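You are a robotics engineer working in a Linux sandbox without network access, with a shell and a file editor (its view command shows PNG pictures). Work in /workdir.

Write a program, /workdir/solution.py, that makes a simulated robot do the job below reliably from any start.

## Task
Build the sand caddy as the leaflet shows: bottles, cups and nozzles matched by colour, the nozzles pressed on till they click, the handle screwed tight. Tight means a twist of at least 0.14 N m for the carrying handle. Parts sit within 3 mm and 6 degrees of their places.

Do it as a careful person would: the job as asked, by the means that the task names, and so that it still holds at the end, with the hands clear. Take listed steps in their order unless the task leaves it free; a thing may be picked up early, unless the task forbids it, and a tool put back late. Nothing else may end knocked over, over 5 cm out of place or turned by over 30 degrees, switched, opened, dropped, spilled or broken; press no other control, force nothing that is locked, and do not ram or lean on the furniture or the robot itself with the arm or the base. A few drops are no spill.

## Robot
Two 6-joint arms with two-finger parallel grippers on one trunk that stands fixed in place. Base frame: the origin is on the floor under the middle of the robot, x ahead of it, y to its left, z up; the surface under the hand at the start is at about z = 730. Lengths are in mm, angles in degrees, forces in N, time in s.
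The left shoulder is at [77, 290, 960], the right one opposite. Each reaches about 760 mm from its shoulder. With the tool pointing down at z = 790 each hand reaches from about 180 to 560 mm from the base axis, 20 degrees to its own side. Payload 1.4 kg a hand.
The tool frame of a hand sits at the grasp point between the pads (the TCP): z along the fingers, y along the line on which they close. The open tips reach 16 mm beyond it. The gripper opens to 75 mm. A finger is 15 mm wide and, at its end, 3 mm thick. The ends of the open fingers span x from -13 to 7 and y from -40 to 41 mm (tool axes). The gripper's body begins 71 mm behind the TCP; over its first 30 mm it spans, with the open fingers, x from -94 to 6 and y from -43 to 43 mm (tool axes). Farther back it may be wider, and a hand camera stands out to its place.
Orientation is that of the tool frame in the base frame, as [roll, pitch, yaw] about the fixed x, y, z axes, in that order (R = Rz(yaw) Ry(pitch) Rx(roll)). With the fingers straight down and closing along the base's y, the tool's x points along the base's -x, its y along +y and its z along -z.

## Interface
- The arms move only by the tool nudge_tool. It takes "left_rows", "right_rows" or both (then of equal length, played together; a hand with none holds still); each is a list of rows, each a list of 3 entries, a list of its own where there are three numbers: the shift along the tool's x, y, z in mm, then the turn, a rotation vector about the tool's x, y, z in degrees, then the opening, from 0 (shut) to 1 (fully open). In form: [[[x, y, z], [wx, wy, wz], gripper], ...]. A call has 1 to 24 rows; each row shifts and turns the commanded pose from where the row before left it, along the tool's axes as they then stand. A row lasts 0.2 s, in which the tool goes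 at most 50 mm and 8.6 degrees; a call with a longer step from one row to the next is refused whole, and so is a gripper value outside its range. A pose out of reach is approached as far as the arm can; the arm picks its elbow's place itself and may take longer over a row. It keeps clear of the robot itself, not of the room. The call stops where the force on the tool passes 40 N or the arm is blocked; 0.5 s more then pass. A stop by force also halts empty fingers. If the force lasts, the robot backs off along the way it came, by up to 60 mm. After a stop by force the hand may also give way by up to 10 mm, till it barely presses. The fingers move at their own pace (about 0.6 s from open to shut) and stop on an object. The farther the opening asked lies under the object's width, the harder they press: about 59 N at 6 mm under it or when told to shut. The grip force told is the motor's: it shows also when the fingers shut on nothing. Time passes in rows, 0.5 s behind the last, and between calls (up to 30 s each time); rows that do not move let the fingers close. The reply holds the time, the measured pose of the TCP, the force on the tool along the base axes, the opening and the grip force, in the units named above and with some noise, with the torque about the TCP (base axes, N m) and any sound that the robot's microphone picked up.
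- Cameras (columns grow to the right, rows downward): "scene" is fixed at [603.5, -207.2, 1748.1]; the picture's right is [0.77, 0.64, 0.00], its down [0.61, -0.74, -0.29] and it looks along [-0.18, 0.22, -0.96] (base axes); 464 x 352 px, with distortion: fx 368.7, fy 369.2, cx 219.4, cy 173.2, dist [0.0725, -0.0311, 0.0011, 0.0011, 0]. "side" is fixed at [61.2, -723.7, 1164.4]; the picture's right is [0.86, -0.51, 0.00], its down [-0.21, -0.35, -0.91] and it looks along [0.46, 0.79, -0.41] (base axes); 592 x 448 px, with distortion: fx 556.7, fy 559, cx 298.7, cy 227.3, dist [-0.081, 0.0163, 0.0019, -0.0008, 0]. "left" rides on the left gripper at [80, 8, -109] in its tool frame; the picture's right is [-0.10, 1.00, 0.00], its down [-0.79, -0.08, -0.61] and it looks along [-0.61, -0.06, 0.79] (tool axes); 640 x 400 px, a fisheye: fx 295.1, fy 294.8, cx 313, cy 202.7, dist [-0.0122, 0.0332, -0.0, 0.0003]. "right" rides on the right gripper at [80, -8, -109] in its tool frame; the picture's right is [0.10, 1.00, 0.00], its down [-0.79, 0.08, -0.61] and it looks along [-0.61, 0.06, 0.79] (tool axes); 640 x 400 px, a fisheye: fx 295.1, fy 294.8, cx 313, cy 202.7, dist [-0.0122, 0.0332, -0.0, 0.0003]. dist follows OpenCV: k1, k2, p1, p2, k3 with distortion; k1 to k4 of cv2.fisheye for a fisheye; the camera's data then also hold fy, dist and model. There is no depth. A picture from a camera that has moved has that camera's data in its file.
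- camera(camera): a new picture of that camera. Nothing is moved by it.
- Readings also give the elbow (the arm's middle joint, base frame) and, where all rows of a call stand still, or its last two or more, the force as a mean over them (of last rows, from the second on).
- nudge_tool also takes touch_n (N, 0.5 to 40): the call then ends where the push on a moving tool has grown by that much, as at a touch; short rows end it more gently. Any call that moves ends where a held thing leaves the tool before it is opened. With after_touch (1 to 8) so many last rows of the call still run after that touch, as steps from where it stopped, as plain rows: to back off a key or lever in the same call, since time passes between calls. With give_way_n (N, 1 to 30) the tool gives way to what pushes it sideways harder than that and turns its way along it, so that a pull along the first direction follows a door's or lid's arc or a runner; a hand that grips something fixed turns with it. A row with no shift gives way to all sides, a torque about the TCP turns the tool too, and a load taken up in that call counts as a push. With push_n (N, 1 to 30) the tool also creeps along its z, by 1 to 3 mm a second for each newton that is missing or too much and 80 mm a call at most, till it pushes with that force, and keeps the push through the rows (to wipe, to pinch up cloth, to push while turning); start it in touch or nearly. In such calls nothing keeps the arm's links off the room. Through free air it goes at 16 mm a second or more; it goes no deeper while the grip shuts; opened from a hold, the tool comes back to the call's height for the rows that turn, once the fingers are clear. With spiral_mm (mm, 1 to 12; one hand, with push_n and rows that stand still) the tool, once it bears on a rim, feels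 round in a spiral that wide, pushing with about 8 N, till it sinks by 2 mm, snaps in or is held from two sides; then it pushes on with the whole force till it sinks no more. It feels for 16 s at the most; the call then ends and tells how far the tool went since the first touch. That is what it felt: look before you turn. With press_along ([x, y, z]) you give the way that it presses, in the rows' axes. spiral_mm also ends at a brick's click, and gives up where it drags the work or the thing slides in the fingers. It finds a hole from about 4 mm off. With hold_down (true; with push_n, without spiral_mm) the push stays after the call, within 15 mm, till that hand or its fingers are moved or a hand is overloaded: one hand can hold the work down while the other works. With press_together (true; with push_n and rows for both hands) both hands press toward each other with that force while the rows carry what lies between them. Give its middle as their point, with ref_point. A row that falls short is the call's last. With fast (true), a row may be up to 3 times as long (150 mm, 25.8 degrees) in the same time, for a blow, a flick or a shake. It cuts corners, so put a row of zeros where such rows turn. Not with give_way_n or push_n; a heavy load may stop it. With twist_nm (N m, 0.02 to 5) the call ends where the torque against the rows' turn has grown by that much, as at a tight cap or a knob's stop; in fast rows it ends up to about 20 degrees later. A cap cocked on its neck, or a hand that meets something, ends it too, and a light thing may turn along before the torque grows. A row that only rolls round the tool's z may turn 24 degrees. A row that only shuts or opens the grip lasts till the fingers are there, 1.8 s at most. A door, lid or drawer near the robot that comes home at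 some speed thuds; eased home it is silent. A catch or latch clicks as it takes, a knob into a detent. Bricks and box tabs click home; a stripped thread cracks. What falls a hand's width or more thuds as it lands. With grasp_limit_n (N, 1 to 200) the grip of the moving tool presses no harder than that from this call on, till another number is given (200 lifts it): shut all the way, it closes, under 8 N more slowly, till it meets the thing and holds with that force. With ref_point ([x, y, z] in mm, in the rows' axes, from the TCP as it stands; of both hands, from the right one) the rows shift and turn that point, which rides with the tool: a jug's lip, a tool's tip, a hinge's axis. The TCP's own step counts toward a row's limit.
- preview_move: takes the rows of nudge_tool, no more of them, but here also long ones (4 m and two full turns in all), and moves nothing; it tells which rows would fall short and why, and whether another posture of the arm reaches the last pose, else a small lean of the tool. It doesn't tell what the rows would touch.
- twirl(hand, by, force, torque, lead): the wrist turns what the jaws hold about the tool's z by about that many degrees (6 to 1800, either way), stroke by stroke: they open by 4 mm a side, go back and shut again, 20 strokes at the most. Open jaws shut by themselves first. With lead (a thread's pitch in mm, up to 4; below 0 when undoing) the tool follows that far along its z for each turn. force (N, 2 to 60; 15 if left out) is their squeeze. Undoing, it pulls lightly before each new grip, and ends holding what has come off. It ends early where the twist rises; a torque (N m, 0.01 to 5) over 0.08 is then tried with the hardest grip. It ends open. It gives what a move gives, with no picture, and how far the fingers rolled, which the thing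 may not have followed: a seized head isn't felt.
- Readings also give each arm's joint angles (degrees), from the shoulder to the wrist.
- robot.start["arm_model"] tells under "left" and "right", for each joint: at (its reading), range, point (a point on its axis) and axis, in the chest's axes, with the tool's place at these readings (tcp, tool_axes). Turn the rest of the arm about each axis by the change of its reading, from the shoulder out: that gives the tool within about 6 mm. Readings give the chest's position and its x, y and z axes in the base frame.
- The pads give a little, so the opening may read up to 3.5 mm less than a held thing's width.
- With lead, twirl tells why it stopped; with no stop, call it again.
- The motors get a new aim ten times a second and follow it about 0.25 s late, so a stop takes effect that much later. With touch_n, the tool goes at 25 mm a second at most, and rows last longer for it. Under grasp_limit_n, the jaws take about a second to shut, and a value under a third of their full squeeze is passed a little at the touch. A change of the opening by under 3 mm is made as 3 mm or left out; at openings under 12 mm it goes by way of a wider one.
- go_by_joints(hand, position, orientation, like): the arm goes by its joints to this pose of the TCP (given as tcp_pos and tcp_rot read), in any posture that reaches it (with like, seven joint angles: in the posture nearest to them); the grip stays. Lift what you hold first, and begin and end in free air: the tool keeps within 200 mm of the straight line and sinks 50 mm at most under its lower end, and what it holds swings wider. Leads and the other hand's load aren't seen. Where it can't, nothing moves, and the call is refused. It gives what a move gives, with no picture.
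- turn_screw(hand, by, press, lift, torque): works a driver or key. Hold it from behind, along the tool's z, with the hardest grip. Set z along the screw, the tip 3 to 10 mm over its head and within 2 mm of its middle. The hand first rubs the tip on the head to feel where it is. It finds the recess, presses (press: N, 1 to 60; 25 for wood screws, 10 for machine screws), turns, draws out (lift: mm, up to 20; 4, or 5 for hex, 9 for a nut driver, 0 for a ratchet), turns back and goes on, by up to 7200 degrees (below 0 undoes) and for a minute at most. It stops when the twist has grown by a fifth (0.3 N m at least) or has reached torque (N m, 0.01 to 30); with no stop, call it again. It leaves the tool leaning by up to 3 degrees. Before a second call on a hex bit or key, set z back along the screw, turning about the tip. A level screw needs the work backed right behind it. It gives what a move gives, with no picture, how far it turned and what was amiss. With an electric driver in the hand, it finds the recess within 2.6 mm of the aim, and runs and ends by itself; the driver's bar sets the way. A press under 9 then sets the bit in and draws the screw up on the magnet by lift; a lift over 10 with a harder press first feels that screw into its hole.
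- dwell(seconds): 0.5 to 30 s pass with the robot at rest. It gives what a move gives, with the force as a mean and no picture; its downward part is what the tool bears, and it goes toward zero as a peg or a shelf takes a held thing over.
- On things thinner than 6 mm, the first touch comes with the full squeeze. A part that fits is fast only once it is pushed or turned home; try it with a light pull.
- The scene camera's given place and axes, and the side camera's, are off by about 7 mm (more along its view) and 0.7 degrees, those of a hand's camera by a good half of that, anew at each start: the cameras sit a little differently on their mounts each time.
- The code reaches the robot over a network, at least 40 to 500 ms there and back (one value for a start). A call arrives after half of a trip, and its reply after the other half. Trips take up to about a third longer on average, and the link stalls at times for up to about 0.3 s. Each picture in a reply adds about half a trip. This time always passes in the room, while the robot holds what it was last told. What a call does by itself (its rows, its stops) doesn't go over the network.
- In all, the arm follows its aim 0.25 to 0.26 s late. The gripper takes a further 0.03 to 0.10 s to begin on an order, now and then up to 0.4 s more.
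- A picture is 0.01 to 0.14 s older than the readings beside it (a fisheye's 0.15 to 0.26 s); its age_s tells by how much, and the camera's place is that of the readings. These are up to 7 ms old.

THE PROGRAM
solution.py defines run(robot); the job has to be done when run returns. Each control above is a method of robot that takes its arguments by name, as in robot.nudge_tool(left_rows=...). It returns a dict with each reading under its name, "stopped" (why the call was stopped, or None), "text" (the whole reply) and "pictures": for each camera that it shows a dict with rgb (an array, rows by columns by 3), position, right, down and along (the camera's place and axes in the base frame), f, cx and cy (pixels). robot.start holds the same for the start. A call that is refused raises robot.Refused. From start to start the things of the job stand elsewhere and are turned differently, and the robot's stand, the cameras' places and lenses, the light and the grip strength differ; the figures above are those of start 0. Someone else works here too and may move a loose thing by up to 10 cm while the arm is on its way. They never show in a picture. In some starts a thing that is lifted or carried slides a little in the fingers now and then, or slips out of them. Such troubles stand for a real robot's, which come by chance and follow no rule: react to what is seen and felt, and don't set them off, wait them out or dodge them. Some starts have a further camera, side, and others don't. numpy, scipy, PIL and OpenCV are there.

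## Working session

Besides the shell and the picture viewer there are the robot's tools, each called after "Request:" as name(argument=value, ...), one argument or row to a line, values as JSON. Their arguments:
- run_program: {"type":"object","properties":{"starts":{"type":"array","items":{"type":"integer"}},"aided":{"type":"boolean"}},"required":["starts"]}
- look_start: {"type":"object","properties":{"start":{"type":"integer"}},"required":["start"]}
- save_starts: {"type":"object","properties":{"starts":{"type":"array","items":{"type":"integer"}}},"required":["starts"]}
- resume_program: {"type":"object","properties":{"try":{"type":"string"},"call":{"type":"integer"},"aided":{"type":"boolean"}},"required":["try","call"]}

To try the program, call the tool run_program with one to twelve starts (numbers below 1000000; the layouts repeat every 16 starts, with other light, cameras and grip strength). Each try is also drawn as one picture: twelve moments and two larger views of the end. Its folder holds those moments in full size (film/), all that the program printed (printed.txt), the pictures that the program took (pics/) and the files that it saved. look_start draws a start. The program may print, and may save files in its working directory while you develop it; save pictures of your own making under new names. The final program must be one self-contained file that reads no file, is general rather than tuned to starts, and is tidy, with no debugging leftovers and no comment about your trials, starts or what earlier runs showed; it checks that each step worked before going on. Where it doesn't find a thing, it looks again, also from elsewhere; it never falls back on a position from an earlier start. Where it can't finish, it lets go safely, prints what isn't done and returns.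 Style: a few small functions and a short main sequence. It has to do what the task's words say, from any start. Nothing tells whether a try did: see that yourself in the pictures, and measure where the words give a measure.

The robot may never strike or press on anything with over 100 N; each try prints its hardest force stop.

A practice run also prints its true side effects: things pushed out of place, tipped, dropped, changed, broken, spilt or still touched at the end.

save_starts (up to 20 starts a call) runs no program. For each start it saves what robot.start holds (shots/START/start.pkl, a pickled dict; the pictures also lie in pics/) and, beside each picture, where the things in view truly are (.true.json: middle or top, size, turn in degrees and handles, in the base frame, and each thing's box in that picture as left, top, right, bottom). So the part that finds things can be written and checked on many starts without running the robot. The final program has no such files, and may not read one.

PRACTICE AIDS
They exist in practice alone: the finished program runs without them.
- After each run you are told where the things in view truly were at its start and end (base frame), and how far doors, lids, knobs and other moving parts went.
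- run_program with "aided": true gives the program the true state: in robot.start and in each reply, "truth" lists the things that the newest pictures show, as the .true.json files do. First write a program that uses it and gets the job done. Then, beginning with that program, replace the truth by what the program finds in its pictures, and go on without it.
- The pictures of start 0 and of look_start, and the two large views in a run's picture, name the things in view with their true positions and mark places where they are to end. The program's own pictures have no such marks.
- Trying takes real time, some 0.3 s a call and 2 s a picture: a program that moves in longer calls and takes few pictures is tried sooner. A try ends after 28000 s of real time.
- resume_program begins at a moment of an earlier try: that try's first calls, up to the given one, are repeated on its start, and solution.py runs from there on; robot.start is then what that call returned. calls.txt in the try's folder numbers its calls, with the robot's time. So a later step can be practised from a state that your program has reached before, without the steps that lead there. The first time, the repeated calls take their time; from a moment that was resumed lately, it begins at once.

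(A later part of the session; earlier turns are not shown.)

Request:
run_program(
  starts=[130,131,132,133,134,135,136,137,138,139,140,141],
  aided=false,
)

```text
start 130: the program ran to its end; ended at 798 s after 576 calls; force stops 0; side effects: none; picture: runs/065_start130/film.png
truly, at the start (base frame, mm): caddy foot middle [474.0, 110.0, 747.0], turned -103.0 degrees; red sand bottle middle [499.0, 322.0, 772.0], turned -139.0 degrees; yellow sand bottle middle [495.0, 510.0, 772.0], turned -64.0 degrees; green sand bottle middle [499.0, 416.0, 772.0], turned -89.0 degrees; blue sand bottle middle [438.0, 436.0, 772.0], turned -85.0 degrees; purple sand bottle middle [414.0, 369.0, 772.0], turned -64.0 degrees; red nozzle middle [501.0, -143.0, 749.0], turned -91.0 degrees; yellow nozzle middle [414.0, -229.0, 749.0], turned -91.0 degrees; green nozzle middle [417.0, -59.0, 749.0], turned -91.0 degrees; blue nozzle middle [417.0, -143.0, 749.0], turned -91.0 degrees; purple nozzle middle [500.0, -58.0, 749.0], turned -91.0 degrees; carrying handle middle [500.0, -238.0, 812.0], turned -91.0 degrees; nozzle tray middle [461.0, -148.0, 738.0], turned -91.0 degrees; bottle tray middle [457.0, 416.0, 737.0], turned -89.0 degrees; batik mat middle [681.0, -192.0, 754.0], its own corners [[761.0, -151.0, 731.0], [679.0, -290.0, 733.0], [738.0, -240.0, 754.0], [622.0, -124.0, 731.0]], 22% lying open
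truly, at the end (base frame, mm): caddy foot middle [318.0, 57.0, 747.0], turned -103.0 degrees; red sand bottle middle [264.0, 70.0, 782.0], turned 129.0 degrees; yellow sand bottle middle [289.0, 8.0, 782.0], turned -163.0 degrees; green sand bottle middle [355.0, 14.0, 782.0], turned -168.0 degrees; blue sand bottle middle [370.0, 79.0, 782.0], turned -121.0 degrees; purple sand bottle middle [312.0, 112.0, 782.0], turned -111.0 degrees; red nozzle middle [264.0, 70.0, 827.0], turned -66.0 degrees; yellow nozzle middle [289.0, 8.0, 827.0], turned -45.0 degrees; green nozzle middle [355.0, 14.0, 827.0], turned -34.0 degrees; blue nozzle middle [370.0, 79.0, 827.0], turned -59.0 degrees; purple nozzle middle [312.0, 112.0, 827.0], turned -58.0 degrees; carrying handle middle [318.0, 57.0, 829.0], turned -41.0 degrees; bottle tray middle [457.0, 416.0, 737.0], turned -89.0 degrees; nozzle tray middle [456.0, -154.0, 738.0], turned -88.0 degrees
The sand caddy is built.

start 131: the program ran to its end; ended at 786 s after 587 calls; force stops 0; side effects: none; picture: runs/065_start131/film.png
truly, at the start (base frame, mm): caddy foot middle [491.0, 37.0, 747.0], turned -93.0 degrees; red sand bottle middle [557.0, 235.0, 772.0], turned -139.0 degrees; yellow sand bottle middle [554.0, 423.0, 772.0], turned -64.0 degrees; green sand bottle middle [558.0, 329.0, 772.0], turned -89.0 degrees; blue sand bottle middle [333.0, 336.0, 768.0], turned 150.0 degrees; purple sand bottle middle [472.0, 282.0, 772.0], turned -64.0 degrees; red nozzle middle [544.0, -227.0, 749.0], turned -92.0 degrees; yellow nozzle middle [455.0, -312.0, 749.0], turned -92.0 degrees; green nozzle middle [461.0, -142.0, 749.0], turned -92.0 degrees; blue nozzle middle [460.0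, -226.0, 749.0], turned -92.0 degrees; purple nozzle middle [544.0, -142.0, 749.0], turned -92.0 degrees; carrying handle middle [541.0, -322.0, 812.0], turned -92.0 degrees; bottle tray middle [516.0, 329.0, 737.0], turned -89.0 degrees; nozzle tray middle [504.0, -231.0, 738.0], turned -92.0 degrees
truly, at the end (base frame, mm): caddy foot middle [319.0, 18.0, 747.0], turned -88.0 degrees; red sand bottle middle [263.0, 16.0, 782.0], turned 92.0 degrees; yellow sand bottle middle [303.0, -37.0, 782.0], turned -133.0 degrees; green sand bottle middle [364.0, -15.0, 782.0], turned -140.0 degrees; blue sand bottle middle [362.0, 52.0, 782.0], turned 101.0 degrees; purple sand bottle middle [299.0, 70.0, 782.0], turned -107.0 degrees; red nozzle middle [263.0, 16.0, 827.0], turned -84.0 degrees; yellow nozzle middle [303.0, -37.0, 827.0], turned -44.0 degrees; green nozzle middle [364.0, -15.0, 827.0], turned -70.0 degrees; blue nozzle middle [362.0, 52.0, 827.0], turned -73.0 degrees; purple nozzle middle [299.0, 70.0, 827.0], turned -52.0 degrees; carrying handle middle [319.0, 18.0, 829.0], turned -39.0 degrees; bottle tray middle [516.0, 329.0, 737.0], turned -89.0 degrees; nozzle tray middle [504.0, -231.0, 738.0], turned -92.0 degrees
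The sand caddy is built.

start 132: the program ran to its end; ended at 996 s after 588 calls; force stops 0; side effects: none; picture: runs/065_start132/film.png
truly, at the start (base frame, mm): caddy foot middle [492.0, 107.0, 747.0], turned -105.0 degrees; red sand bottle middle [542.0, 311.0, 772.0], turned -142.0 degrees; yellow sand bottle middle [550.0, 499.0, 772.0], turned -67.0 degrees; green sand bottle middle [548.0, 405.0, 772.0], turned -92.0 degrees; blue sand bottle middle [449.0, 445.0, 772.0], turned 112.0 degrees; purple sand bottle middle [460.0, 362.0, 772.0], turned -67.0 degrees; red nozzle middle [554.0, -173.0, 749.0], turned -91.0 degrees; yellow nozzle middle [467.0, -258.0, 749.0], turned -91.0 degrees; green nozzle middle [471.0, -88.0, 749.0], turned -91.0 degrees; blue nozzle middle [470.0, -172.0, 749.0], turned -91.0 degrees; purple nozzle middle [554.0, -88.0, 749.0], turned -91.0 degrees; carrying handle middle [553.0, -268.0, 812.0], turned -91.0 degrees; bottle tray middle [506.0, 406.0, 737.0], turned -92.0 degrees; nozzle tray middle [514.0, -177.0, 738.0], turned -91.0 degrees
truly, at the end (base frame, mm): caddy foot middle [318.0, 59.0, 747.0], turned -103.0 degrees; red sand bottle middle [263.0, 72.0, 782.0], turned 109.0 degrees; yellow sand bottle middle [289.0, 11.0, 782.0], turned -160.0 degrees; green sand bottle middle [354.0, 17.0, 782.0], turned -167.0 degrees; blue sand bottle middle [369.0, 81.0, 782.0], turned 57.0 degrees; purple sand bottle middle [312.0, 114.0, 782.0], turned -112.0 degrees; red nozzle middle [263.0, 72.0, 827.0], turned -82.0 degrees; yellow nozzle middle [289.0, 11.0, 827.0], turned -42.0 degrees; green nozzle middle [354.0, 17.0, 827.0], turned -70.0 degrees; blue nozzle middle [369.0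, 81.0, 827.0], turned -56.0 degrees; purple nozzle middle [312.0, 114.0, 827.0], turned -54.0 degrees; carrying handle middle [318.0, 59.0, 829.0], turned -42.0 degrees; bottle tray middle [506.0, 406.0, 737.0], turned -92.0 degrees; nozzle tray middle [514.0, -177.0, 738.0], turned -91.0 degrees
The sand caddy is built.

start 133: the program ran to its end; ended at 818 s after 580 calls; force stops 0; side effects: none; picture: runs/065_start133/film.png
truly, at the start (base frame, mm): caddy foot middle [443.0, -34.0, 747.0], turned -80.0 degrees; red sand bottle middle [507.0, 167.0, 772.0], turned -139.0 degrees; yellow sand bottle middle [505.0, 355.0, 772.0], turned -64.0 degrees; green sand bottle middle [508.0, 261.0, 772.0], turned -89.0 degrees; blue sand bottle middle [339.0, 346.0, 768.0], turned 129.0 degrees; purple sand bottle middle [423.0, 214.0, 772.0], turned -64.0 degrees; red nozzle middle [505.0, -325.0, 749.0], turned -93.0 degrees; yellow nozzle middle [414.0, -407.0, 749.0], turned -93.0 degrees; green nozzle middle [425.0, -237.0, 749.0], turned -93.0 degrees; blue nozzle middle [421.0, -321.0, 749.0], turned -93.0 degrees; purple nozzle middle [508.0, -240.0, 749.0], turned -93.0 degrees; carrying handle middle [500.0, -420.0, 812.0], turned -93.0 degrees; bottle tray middle [466.0, 261.0, 737.0], turned -89.0 degrees; teal t-shirt middle [701.0, 345.0, 762.0], its own corners (two of the hem, then the upper outer ends) [[622.0, 340.0, 731.0], [694.0, 349.0, 731.0], [750.0, 247.0, 731.0], [646.0, 422.0, 731.0]], the middle of its top edge [785.0, 323.0, 735.0], 20% lying open; nozzle tray middle [465.0, -328.0, 738.0], turned -93.0 degrees
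truly, at the end (base frame, mm): caddy foot middle [316.0, -4.0, 747.0], turned -79.0 degrees; red sand bottle middle [260.0, -15.0, 782.0], turned -179.0 degrees; yellow sand bottle middle [309.0, -60.0, 782.0], turned -125.0 degrees; green sand bottle middle [365.0, -27.0, 782.0], turned -130.0 degrees; blue sand bottle middle [353.0, 38.0, 782.0], turned 79.0 degrees; purple sand bottle middle [288.0, 46.0, 782.0], turned -99.0 degrees; red nozzle middle [260.0, -15.0, 827.0], turned -74.0 degrees; yellow nozzle middle [309.0, -60.0, 827.0], turned -30.0 degrees; green nozzle middle [365.0, -27.0, 828.0], turned -60.0 degrees; blue nozzle middle [353.0, 38.0, 827.0], turned -55.0 degrees; purple nozzle middle [288.0, 46.0, 827.0], turned -43.0 degrees; carrying handle middle [316.0, -4.0, 829.0], turned -26.0 degrees; nozzle tray middle [465.0, -328.0, 738.0], turned -93.0 degrees; bottle tray middle [466.0, 261.0, 737.0], turned -89.0 degrees; batik mat middle [680.0, -342.0, 754.0], its own corners [[761.0, -301.0, 731.0], [679.0, -440.0, 733.0], [738.0, -390.0, 754.0], [622.0, -274.0, 731.0]], 22% lying open
The sand caddy is built.

start 134: the program ran to its end; ended at 994 s after 598 calls; force stops 0; side effects: none; picture: runs/065_start134/film.png
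truly, at the start (base frame, mm): caddy foot middle [461.0, 25.0, 747.0], turned -76.0 degrees; red sand bottle middle [503.0, 227.0, 772.0], turned -140.0 degrees; yellow sand bottle middle [503.0, 415.0, 772.0], turned -65.0 degrees; green sand bottle middle [505.0, 321.0, 772.0], turned -90.0 degrees; blue sand bottle middle [311.0, 332.0, 768.0], turned -59.0 degrees; purple sand bottle middle [419.0, 275.0, 772.0], turned -65.0 degrees; red nozzle middle [483.0, -246.0, 749.0], turned -97.0 degrees; yellow nozzle middle [387.0, -321.0, 749.0], turned -97.0 degrees; green nozzle middle [409.0, -152.0, 749.0], turned -97.0 degrees; blue nozzle middle [400.0, -236.0, 749.0], turned -97.0 degrees; purple nozzle middle [492.0, -161.0, 749.0], turned -97.0 degrees; carrying handle middle [471.0, -340.0, 812.0], turned -97.0 degrees; bottle tray middle [463.0, 321.0, 737.0], turned -90.0 degrees; nozzle tray middle [443.0, -245.0, 738.0], turned -97.0 degrees; caddy leaflet middle [727.0, 51.0, 863.0], turned -95.0 degrees
truly, at the end (base frame, mm): caddy foot middle [316.0, 7.0, 747.0], turned -76.0 degrees; red sand bottle middle [261.0, -5.0, 782.0], turned 113.0 degrees; yellow sand bottle middle [311.0, -48.0, 782.0], turned -132.0 degrees; green sand bottle middle [367.0, -15.0, 782.0], turned -139.0 degrees; blue sand bottle middle [351.0, 49.0, 782.0], turned -108.0 degrees; purple sand bottle middle [285.0, 55.0, 782.0], turned -109.0 degrees; red nozzle middle [261.0, -5.0, 827.0], turned -69.0 degrees; yellow nozzle middle [311.0, -48.0, 827.0], turned -49.0 degrees; green nozzle middle [367.0, -15.0, 827.0], turned -77.0 degrees; blue nozzle middle [351.0, 49.0, 827.0], turned -57.0 degrees; purple nozzle middle [285.0, 55.0, 827.0], turned -58.0 degrees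; carrying handle middle [316.0, 7.0, 829.0], turned -42.0 degrees; nozzle tray middle [443.0, -245.0, 738.0], turned -97.0 degrees; bottle tray middle [463.0, 321.0, 737.0], turned -90.0 degrees; batik mat middle [681.0, -292.0, 754.0], its own corners [[761.0, -251.0, 731.0], [679.0, -390.0, 733.0], [738.0, -340.0, 754.0], [622.0, -224.0, 731.0]], 22% lying open
The sand caddy is built.

start 135: the program ran to its end; ended at 773 s after 576 calls; force stops 0; side effects: none; picture: runs/065_start135/film.png
truly, at the start (base frame, mm): caddy foot middle [453.0, -96.0, 747.0], turned 148.0 degrees; red sand bottle middle [503.0, 127.0, 772.0], turned -140.0 degrees; yellow sand bottle middle [503.0, 315.0, 772.0], turned -65.0 degrees; green sand bottle middle [505.0, 221.0, 772.0], turned -90.0 degrees; blue sand bottle middle [278.0, 258.0, 768.0], turned 77.0 degrees; purple sand bottle middle [419.0, 175.0, 772.0], turned -65.0 degrees; red nozzle middle [486.0, -373.0, 749.0], turned -94.0 degrees; yellow nozzle middle [394.0, -453.0, 749.0], turned -94.0 degrees; green nozzle middle [407.0, -284.0, 749.0], turned -94.0 degrees; blue nozzle middle [402.0, -368.0, 749.0], turned -94.0 degrees; purple nozzle middle [490.0, -288.0, 749.0], turned -94.0 degrees; carrying handle middle [479.0, -467.0, 812.0], turned -94.0 degrees; bottle tray middle [463.0, 221.0, 737.0], turned -90.0 degrees; nozzle tray middle [446.0, -375.0, 738.0], turned -94.0 degrees; caddy leaflet middle [690.0, -44.0, 863.0], turned -91.0 degrees
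truly, at the end (base frame, mm): caddy foot middle [317.0, -38.0, 747.0], turned 148.0 degrees; red sand bottle middle [346.0, 10.0, 782.0], turned 156.0 degrees; yellow sand bottle middle [281.0, 6.0, 782.0], turned -161.0 degrees; green sand bottle middle [265.0, -59.0, 782.0], turned -139.0 degrees; blue sand bottle middle [322.0, -94.0, 782.0], turned 94.0 degrees; purple sand bottle middle [371.0, -52.0, 782.0], turned -93.0 degrees; red nozzle middle [346.0, 10.0, 827.0], turned -97.0 degrees; yellow nozzle middle [281.0, 6.0, 827.0], turned -16.0 degrees; green nozzle middle [265.0, -59.0, 827.0], turned -47.0 degrees; blue nozzle middle [322.0, -94.0, 827.0], turned -25.0 degrees; purple nozzle middle [371.0, -52.0, 827.0], turned -66.0 degrees; carrying handle middle [317.0, -38.0, 829.0], turned -28.0 degrees; nozzle tray middle [446.0, -375.0, 738.0], turned -94.0 degrees; bottle tray middle [463.0, 221.0, 737.0], turned -90.0 degrees; batik mat middle [680.0, -392.0, 754.0], its own corners [[761.0, -351.0, 731.0], [679.0, -490.0, 733.0], [738.0, -440.0, 754.0], [622.0, -324.0, 731.0]], 22% lying open
The sand caddy is built.

start 136: the program ran to its end; ended at 821 s after 602 calls; force stops 0; side effects: none; picture: runs/065_start136/film.png
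truly, at the start (base frame, mm): caddy foot middle [464.0, 32.0, 747.0], turned 7.0 degrees; red sand bottle middle [484.0, 225.0, 772.0], turned -144.0 degrees; yellow sand bottle middle [499.0, 413.0, 772.0], turned -69.0 degrees; green sand bottle middle [494.0, 319.0, 772.0], turned -94.0 degrees; blue sand bottle middle [431.0, 394.0, 772.0], turned -137.0 degrees; purple sand bottle middle [404.0, 280.0, 772.0], turned -69.0 degrees; red nozzle middle [487.0, -248.0, 749.0], turned -89.0 degrees; yellow nozzle middle [403.0, -337.0, 749.0], turned -89.0 degrees; green nozzle middle [400.0, -167.0, 749.0], turned -89.0 degrees; blue nozzle middle [403.0, -251.0, 749.0], turned -89.0 degrees; purple nozzle middle [483.0, -163.0, 749.0], turned -89.0 degrees; carrying handle middle [490.0, -343.0, 812.0], turned -89.0 degrees; nozzle tray middle [447.0, -254.0, 738.0], turned -89.0 degrees; bottle tray middle [452.0, 322.0, 737.0], turned -94.0 degrees; caddy leaflet middle [696.0, 30.0, 863.0], turned -91.0 degrees
truly, at the end (base frame, mm): caddy foot middle [310.0, 25.0, 747.0], turned -1.0 degrees; red sand bottle middle [309.0, -30.0, 782.0], turned -167.0 degrees; yellow sand bottle middle [362.0, 7.0, 782.0], turned -127.0 degrees; green sand bottle middle [342.0, 71.0, 782.0], turned -137.0 degrees; blue sand bottle middle [277.0, 71.0, 782.0], turned 123.0 degrees; purple sand bottle middle [255.0, 8.0, 782.0], turned -121.0 degrees; red nozzle middle [309.0, -30.0, 827.0], turned -89.0 degrees; yellow nozzle middle [362.0, 7.0, 827.0], turned -36.0 degrees; green nozzle middle [342.0, 71.0, 827.0], turned -54.0 degrees; blue nozzle middle [277.0, 71.0, 828.0], turned -56.0 degrees; purple nozzle middle [255.0, 8.0, 827.0], turned -48.0 degrees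; carrying handle middle [310.0, 25.0, 829.0], turned -31.0 degrees; bottle tray middle [452.0, 322.0, 737.0], turned -94.0 degrees; nozzle tray middle [447.0, -254.0, 738.0], turned -89.0 degrees
The sand caddy is built.

start 137: the program ran to its end; ended at 834 s after 613 calls; force stops 0; side effects: none; picture: runs/065_start137/film.png
truly, at the start (base frame, mm): caddy foot middle [448.0, -19.0, 747.0], turned -60.0 degrees; red sand bottle middle [499.0, 162.0, 772.0], turned -144.0 degrees; yellow sand bottle middle [511.0, 350.0, 772.0], turned -69.0 degrees; green sand bottle middle [507.0, 256.0, 772.0], turned -94.0 degrees; blue sand bottle middle [398.0, 316.0, 772.0], turned 71.0 degrees; purple sand bottle middle [418.0, 215.0, 772.0], turned -69.0 degrees; red nozzle middle [490.0, -303.0, 749.0], turned -94.0 degrees; yellow nozzle middle [399.0, -385.0, 749.0], turned -94.0 degrees; green nozzle middle [411.0, -215.0, 749.0], turned -94.0 degrees; blue nozzle middle [407.0, -299.0, 749.0], turned -94.0 degrees; purple nozzle middle [494.0, -219.0, 749.0], turned -94.0 degrees; carrying handle middle [484.0, -398.0, 812.0], turned -94.0 degrees; bottle tray middle [465.0, 258.0, 737.0], turned -94.0 degrees; nozzle tray middle [450.0, -306.0, 738.0], turned -94.0 degrees; teal t-shirt middle [701.0, 345.0, 762.0], its own corners (two of the hem, then the upper outer ends) [[622.0, 340.0, 731.0], [694.0, 349.0, 731.0], [750.0, 247.0, 731.0], [646.0, 422.0, 731.0]], the middle of its top edge [785.0, 323.0, 735.0], 20% lying open
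truly, at the end (base frame, mm): caddy foot middle [299.0, -1.0, 747.0], turned -65.0 degrees; red sand bottle middle [249.0, -23.0, 782.0], turned 74.0 degrees; yellow sand bottle middle [305.0, -55.0, 782.0], turned -110.0 degrees; green sand bottle middle [353.0, -11.0, 782.0], turned -134.0 degrees; blue sand bottle middle [326.0, 48.0, 782.0], turned 46.0 degrees; purple sand bottle middle [260.0, 40.0, 782.0], turned -107.0 degrees; red nozzle middle [249.0, -23.0, 827.0], turned -78.0 degrees; yellow nozzle middle [305.0, -55.0, 827.0], turned -36.0 degrees; green nozzle middle [353.0, -11.0, 827.0], turned -61.0 degrees; blue nozzle middle [326.0, 48.0, 827.0], turned -59.0 degrees; purple nozzle middle [260.0, 40.0, 827.0], turned -44.0 degrees; carrying handle middle [299.0, -1.0, 829.0], turned -29.0 degrees; nozzle tray middle [450.0, -306.0, 738.0], turned -94.0 degrees; bottle tray middle [465.0, 258.0, 737.0], turned -94.0 degrees; batik mat middle [680.0, -342.0, 754.0], its own corners [[761.0, -301.0, 731.0], [679.0, -440.0, 733.0], [738.0, -390.0, 754.0], [622.0, -274.0, 731.0]], 22% lying open
The sand caddy is built.

start 138: the program ran to its end; ended at 823 s after 600 calls; force stops 0; side effects: none; picture: runs/065_start138/film.png
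truly, at the start (base frame, mm): caddy foot middle [482.0, 63.0, 747.0], turned -88.0 degrees; red sand bottle middle [502.0, 217.0, 772.0], turned -141.0 degrees; yellow sand bottle middle [505.0, 404.0, 772.0], turned -66.0 degrees; green sand bottle middle [505.0, 310.0, 772.0], turned -91.0 degrees; blue sand bottle middle [223.0, 341.0, 768.0], turned 93.0 degrees; purple sand bottle middle [418.0, 266.0, 772.0], turned -66.0 degrees; red nozzle middle [500.0, -277.0, 749.0], turned -94.0 degrees; yellow nozzle middle [408.0, -358.0, 749.0], turned -94.0 degrees; green nozzle middle [420.0, -188.0, 749.0], turned -94.0 degrees; blue nozzle middle [416.0, -272.0, 749.0], turned -94.0 degrees; purple nozzle middle [503.0, -192.0, 749.0], turned -94.0 degrees; carrying handle middle [494.0, -371.0, 812.0], turned -94.0 degrees; bottle tray middle [463.0, 311.0, 737.0], turned -91.0 degrees; nozzle tray middle [460.0, -279.0, 738.0], turned -94.0 degrees
truly, at the end (base frame, mm): caddy foot middle [313.0, 31.0, 747.0], turned -84.0 degrees; red sand bottle middle [257.0, 26.0, 782.0], turned 156.0 degrees; yellow sand bottle middle [302.0, -23.0, 782.0], turned -132.0 degrees; green sand bottle middle [361.0, 4.0, 782.0], turned -136.0 degrees; blue sand bottle middle [356.0, 69.0, 782.0], turned 43.0 degrees; purple sand bottle middle [290.0, 83.0, 782.0], turned -104.0 degrees; red nozzle middle [257.0, 26.0, 827.0], turned -77.0 degrees; yellow nozzle middle [302.0, -23.0, 827.0], turned -35.0 degrees; green nozzle middle [361.0, 4.0, 827.0], turned -65.0 degrees; blue nozzle middle [356.0, 69.0, 827.0], turned -66.0 degrees; purple nozzle middle [290.0, 83.0, 828.0], turned -47.0 degrees; carrying handle middle [313.0, 31.0, 829.0], turned -31.0 degrees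; nozzle tray middle [460.0, -279.0, 738.0], turned -94.0 degrees; bottle tray middle [463.0, 311.0, 737.0], turned -91.0 degrees; batik mat middle [681.0, -292.0, 754.0], its own corners [[761.0, -251.0, 731.0], [679.0, -390.0, 733.0], [738.0, -340.0, 754.0], [622.0, -224.0, 731.0]], 22% lying open
The sand caddy is built.

start 139: the program ran to its end; ended at 931 s after 599 calls; force stops 0; side effects: none; picture: runs/065_start139/film.png
truly, at the start (base frame, mm): caddy foot middle [492.0, 79.0, 747.0], turned 44.0 degrees; red sand bottle middle [548.0, 270.0, 772.0], turned -136.0 degrees; yellow sand bottle middle [535.0, 458.0, 772.0], turned -61.0 degrees; green sand bottle middle [543.0, 364.0, 772.0], turned -86.0 degrees; blue sand bottle middle [353.0, 439.0, 768.0], turned 173.0 degrees; purple sand bottle middle [461.0, 312.0, 772.0], turned -61.0 degrees; red nozzle middle [554.0, -197.0, 749.0], turned -87.0 degrees; yellow nozzle middle [473.0, -288.0, 749.0], turned -87.0 degrees; green nozzle middle [464.0, -118.0, 749.0], turned -87.0 degrees; blue nozzle middle [470.0, -202.0, 749.0], turned -87.0 degrees; purple nozzle middle [547.0, -112.0, 749.0], turned -87.0 degrees; carrying handle middle [559.0, -292.0, 812.0], turned -87.0 degrees; bottle tray middle [501.0, 361.0, 737.0], turned -86.0 degrees; nozzle tray middle [514.0, -204.0, 738.0], turned -87.0 degrees
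truly, at the end (base frame, mm): caddy foot middle [323.0, 39.0, 747.0], turned 50.0 degrees; red sand bottle middle [365.0, 4.0, 782.0], turned 142.0 degrees; yellow sand bottle middle [370.0, 69.0, 782.0], turned -116.0 degrees; green sand bottle middle [310.0, 95.0, 782.0], turned -154.0 degrees; blue sand bottle middle [267.0, 45.0, 782.0], turned 96.0 degrees; purple sand bottle middle [301.0, -11.0, 782.0], turned -116.0 degrees; red nozzle middle [365.0, 4.0, 827.0], turned -93.0 degrees; yellow nozzle middle [370.0, 69.0, 827.0], turned -38.0 degrees; green nozzle middle [310.0, 95.0, 827.0], turned -52.0 degrees; blue nozzle middle [267.0, 45.0, 827.0], turned -61.0 degrees; purple nozzle middle [301.0, -11.0, 827.0], turned -57.0 degrees; carrying handle middle [323.0, 39.0, 829.0], turned -35.0 degrees; bottle tray middle [501.0, 361.0, 737.0], turned -86.0 degrees; nozzle tray middle [514.0, -204.0, 738.0], turned -87.0 degrees
The sand caddy is built.

start 140: the program ran to its end; ended at 826 s after 592 calls; force stops 0; side effects: none; picture: runs/065_start140/film.png
truly, at the start (base frame, mm): caddy foot middle [465.0, 28.0, 747.0], turned -9.0 degrees; red sand bottle middle [503.0, 234.0, 772.0], turned -141.0 degrees; yellow sand bottle middle [507.0, 422.0, 772.0], turned -66.0 degrees; green sand bottle middle [507.0, 328.0, 772.0], turned -91.0 degrees; blue sand bottle middle [418.0, 366.0, 772.0], turned -143.0 degrees; purple sand bottle middle [420.0, 283.0, 772.0], turned -66.0 degrees; red nozzle middle [495.0, -277.0, 749.0], turned -92.0 degrees; yellow nozzle middle [406.0, -361.0, 749.0], turned -92.0 degrees; green nozzle middle [413.0, -191.0, 749.0], turned -92.0 degrees; blue nozzle middle [411.0, -275.0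, 749.0], turned -92.0 degrees; purple nozzle middle [496.0, -192.0, 749.0], turned -92.0 degrees; carrying handle middle [492.0, -372.0, 812.0], turned -92.0 degrees; nozzle tray middle [455.0, -281.0, 738.0], turned -92.0 degrees; bottle tray middle [465.0, 329.0, 737.0], turned -91.0 degrees; batik mat middle [681.0, -292.0, 754.0], its own corners [[761.0, -251.0, 731.0], [679.0, -390.0, 733.0], [738.0, -340.0, 754.0], [622.0, -224.0, 731.0]], 22% lying open; caddy leaflet middle [680.0, 50.0, 863.0], turned -89.0 degrees
truly, at the end (base frame, mm): caddy foot middle [317.0, 14.0, 747.0], turned -8.0 degrees; red sand bottle middle [309.0, -40.0, 782.0], turned 173.0 degrees; yellow sand bottle middle [367.0, -10.0, 782.0], turned -125.0 degrees; green sand bottle middle [356.0, 55.0, 782.0], turned -133.0 degrees; blue sand bottle middle [291.0, 63.0, 782.0], turned 162.0 degrees; purple sand bottle middle [262.0, 4.0, 782.0], turned -119.0 degrees; red nozzle middle [309.0, -40.0, 827.0], turned -87.0 degrees; yellow nozzle middle [367.0, -10.0, 827.0], turned -37.0 degrees; green nozzle middle [356.0, 55.0, 827.0], turned -58.0 degrees; blue nozzle middle [291.0, 63.0, 827.0], turned -57.0 degrees; purple nozzle middle [262.0, 4.0, 827.0], turned -48.0 degrees; carrying handle middle [317.0, 14.0, 829.0], turned -28.0 degrees; nozzle tray middle [455.0, -281.0, 738.0], turned -92.0 degrees; bottle tray middle [465.0, 329.0, 737.0], turned -91.0 degrees; batik mat middle [681.0, -292.0, 754.0], its own corners [[761.0, -251.0, 731.0], [679.0, -390.0, 733.0], [738.0, -340.0, 754.0], [622.0, -224.0, 731.0]], 22% lying open
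The sand caddy is built.

start 141: the program ran to its end; ended at 1045 s after 617 calls; force stops 0; side effects: none; picture: runs/065_start141/film.png
truly, at the start (base frame, mm): caddy foot middle [446.0, -69.0, 747.0], turned 55.0 degrees; red sand bottle middle [501.0, 116.0, 772.0], turned -140.0 degrees; yellow sand bottle middle [500.0, 304.0, 772.0], turned -65.0 degrees; green sand bottle middle [503.0, 210.0, 772.0], turned -90.0 degrees; blue sand bottle middle [352.0, 256.0, 768.0], turned 27.0 degrees; purple sand bottle middle [417.0, 164.0, 772.0], turned -65.0 degrees; red nozzle middle [487.0, -366.0, 749.0], turned -88.0 degrees; yellow nozzle middle [404.0, -455.0, 749.0], turned -88.0 degrees; green nozzle middle [399.0, -286.0, 749.0], turned -88.0 degrees; blue nozzle middle [403.0, -369.0, 749.0], turned -88.0 degrees; purple nozzle middle [482.0, -281.0, 749.0], turned -88.0 degrees; carrying handle middle [490.0, -461.0, 812.0], turned -88.0 degrees; bottle tray middle [461.0, 210.0, 737.0], turned -90.0 degrees; nozzle tray middle [447.0, -372.0, 738.0], turned -88.0 degrees
truly, at the end (base frame, mm): caddy foot middle [315.0, -33.0, 747.0], turned 55.0 degrees; red sand bottle middle [360.0, -65.0, 782.0], turned 152.0 degrees; yellow sand bottle middle [360.0, 1.0, 782.0], turned -110.0 degrees; green sand bottle middle [296.0, 20.0, 782.0], turned -129.0 degrees; blue sand bottle middle [259.0, -34.0, 782.0], turned -23.0 degrees; purple sand bottle middle [299.0, -87.0, 782.0], turned -102.0 degrees; red nozzle middle [360.0, -65.0, 827.0], turned -101.0 degrees; yellow nozzle middle [360.0, 1.0, 827.0], turned -36.0 degrees; green nozzle middle [296.0, 20.0, 827.0], turned -36.0 degrees; blue nozzle middle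 [259.0, -34.0, 827.0], turned -3.0 degrees; purple nozzle middle [299.0, -87.0, 827.0], turned -49.0 degrees; carrying handle middle [315.0, -33.0, 829.0], turned -21.0 degrees; nozzle tray middle [447.0, -372.0, 738.0], turned -88.0 degrees; bottle tray middle [461.0, 210.0, 737.0], turned -90.0 degrees; batik mat middle [680.0, -392.0, 754.0], its own corners [[761.0, -351.0, 731.0], [679.0, -490.0, 733.0], [738.0, -440.0, 754.0], [622.0, -324.0, 731.0]], 22% lying open
The sand caddy is built.
```

```bash
cd /workdir && cat check.py | head -60; python3 check.py 065 2>&1 | tail -30; ls runs/065_start137; cat runs/065_start13*/printed.txt | sort | uniq -c
```

```text
"""Summarise dev logs of a run."""
import sys,glob,re,os
for d in sorted(glob.glob(f'runs/{sys.argv[1]}_*')):
    L=open(d+'/dev.txt').read().split('\n') if os.path.exists(d+'/dev.txt') else []
    print(d,'placed',sum(l.startswith('PLACED') for l in L),'lowers',sum(l.startswith('LOWER') for l in L),'picks',sum(l.startswith('PICK_UP') for l in L),'swings',sum(l.startswith('SWING') for l in L))
    for l in L:
        if l.startswith('PRINT') and 'is built' not in l: print('    ',l[:150])
        if '!!' in l and not re.search(r"None \['(sound|heard|the microphone)",l) and 'preview_move' not in l and 'snap' not in l and 'click' not in l: print('    ',l[:170])
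runs/065_start130 placed 0 lowers 0 picks 0 swings 0
runs/065_start131 placed 0 lowers 0 picks 0 swings 0
runs/065_start132 placed 0 lowers 0 picks 0 swings 0
runs/065_start133 placed 0 lowers 0 picks 0 swings 0
runs/065_start134 placed 0 lowers 0 picks 0 swings 0
runs/065_start135 placed 0 lowers 0 picks 0 swings 0
runs/065_start136 placed 0 lowers 0 picks 0 swings 0
runs/065_start137 placed 0 lowers 0 picks 0 swings 0
runs/065_start138 placed 0 lowers 0 picks 0 swings 0
runs/065_start139 placed 0 lowers 0 picks 0 swings 0
runs/065_start140 placed 0 lowers 0 picks 0 swings 0
runs/065_start141 placed 0 lowers 0 picks 0 swings 0
calls.txt
film
film.png
pics
printed.txt
solution.py
     10 The sand caddy is built.
```

View /workdir/runs/065_start137/film.png

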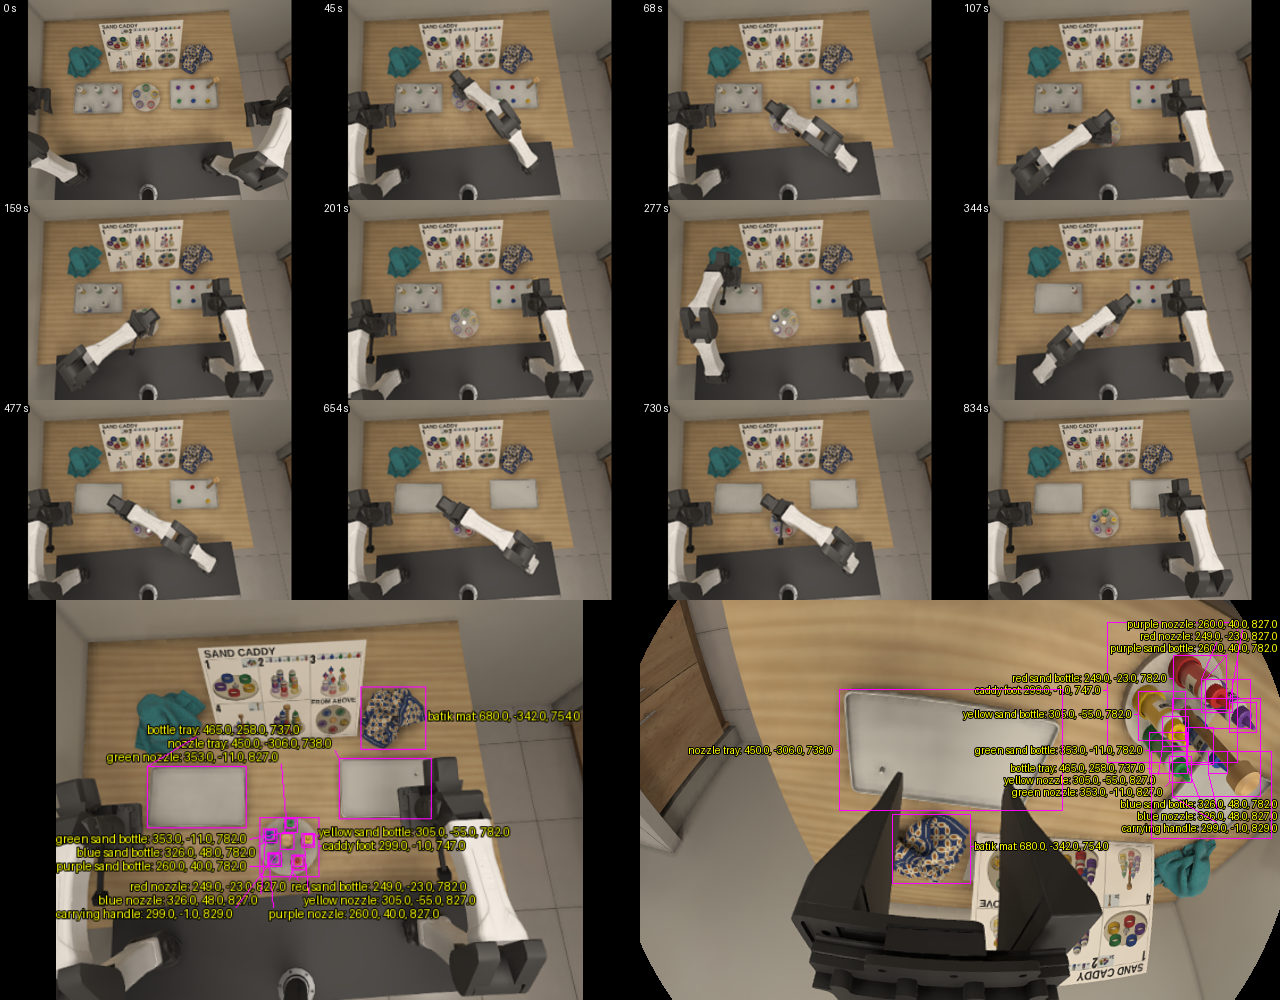

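```bash
cd /workdir && cat > measure065.py <<'E'
import numpy as np
D={130:(318,57,-103,[(264,70),(289,8),(355,14),(370,79),(312,112)]),
131:(319,18,-88,[(263,16),(303,-37),(364,-15),(362,52),(299,70)]),
132:(318,59,-103,[(263,72),(289,11),(354,17),(369,81),(312,114)]),
133:(316,-4,-79,[(260,-15),(309,-60),(365,-27),(353,38),(288,46)]),
134:(316,7,-76,[(261,-5),(311,-48),(367,-15),(351,49),(285,55)]),
135:(317,-38,148,[(346,10),(281,6),(265,-59),(322,-94),(371,-52)]),
136:(310,25,-1,[(309,-30),(362,7),(342,71),(277,71),(255,8)]),
137:(299,-1,-65,[(249,-23),(305,-55),(353,-11),(326,48),(260,40)]),
138:(313,31,-84,[(257,26),(302,-23),(361,4),(356,69),(290,83)]),
139:(323,39,50,[(365,4),(370,69),(310,95),(267,45),(301,-11)]),
140:(317,14,-8,[(309,-40),(367,-10),(356,55),(291,63),(262,4)]),
141:(315,-33,55,[(360,-65),(360,1),(296,20),(259,-34),(299,-87)])}
for s,(x,y,t,B) in D.items():
    a=np.radians(t-90+72*np.arange(5))
    print(s,np.linalg.norm(np.array(B)-np.c_[x+56*np.cos(a),y+56*np.sin(a)],axis=1).round(1))
E
python3 measure065.py; tail -22 runs/065_start137/calls.txt | cut -c1-220; grep -c -i "click\|snap" runs/065_start*/calls.txt; cmp solution.py runs/065_start137/solution.py && echo same
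```

```text
130 [0.7 1.  0.8 0.5 1.4]
131 [0.1 1.3 2.2 1.2 1.1]
132 [0.6 0.2 0.8 0.6 1.4]
133 [1.1 0.5 1.9 1.6 1.3]
134 [1.7 1.4 1.4 1.3 1.4]
135 [0.8 1.1 0.1 1.1 0.6]
136 [1.  1.  2.1 0.9 1.6]
137 [1.8 1.8 1.2 0.2 0.8]
138 [0.9 1.  1.1 1.5 0.9]
139 [1.3 0.6 1.8 2.1 2.2]
140 [1.5 0.6 0.7 0.5 0.3]
141 [0.9 0.4 0.8 0.  0.6]
592 798.2 s nudge_tool
593 800.0 s nudge_tool
594 801.7 s nudge_tool
595 803.5 s nudge_tool
596 805.5 s nudge_tool
597 807.3 s nudge_tool
598 808.5 s nudge_tool
599 813.9 s nudge_tool
600 815.1 s nudge_tool
601 816.1 s nudge_tool
602 817.1 s nudge_tool
603 818.8 s nudge_tool
604 820.0 s nudge_tool
605 821.4 s nudge_tool
606 822.8 s nudge_tool
607 824.1 s nudge_tool
608 825.3 s nudge_tool
609 826.7 s nudge_tool
610 827.5 s nudge_tool
611 827.6 s camera
612 833.2 s nudge_tool
613 834.4 s nudge_tool
runs/065_start130/calls.txt:0
runs/065_start131/calls.txt:0
runs/065_start132/calls.txt:0
runs/065_start133/calls.txt:0
runs/065_start134/calls.txt:0
runs/065_start135/calls.txt:0
runs/065_start136/calls.txt:0
runs/065_start137/calls.txt:0
runs/065_start138/calls.txt:0
runs/065_start139/calls.txt:0
runs/065_start140/calls.txt:0
runs/065_start141/calls.txt:0
same
```

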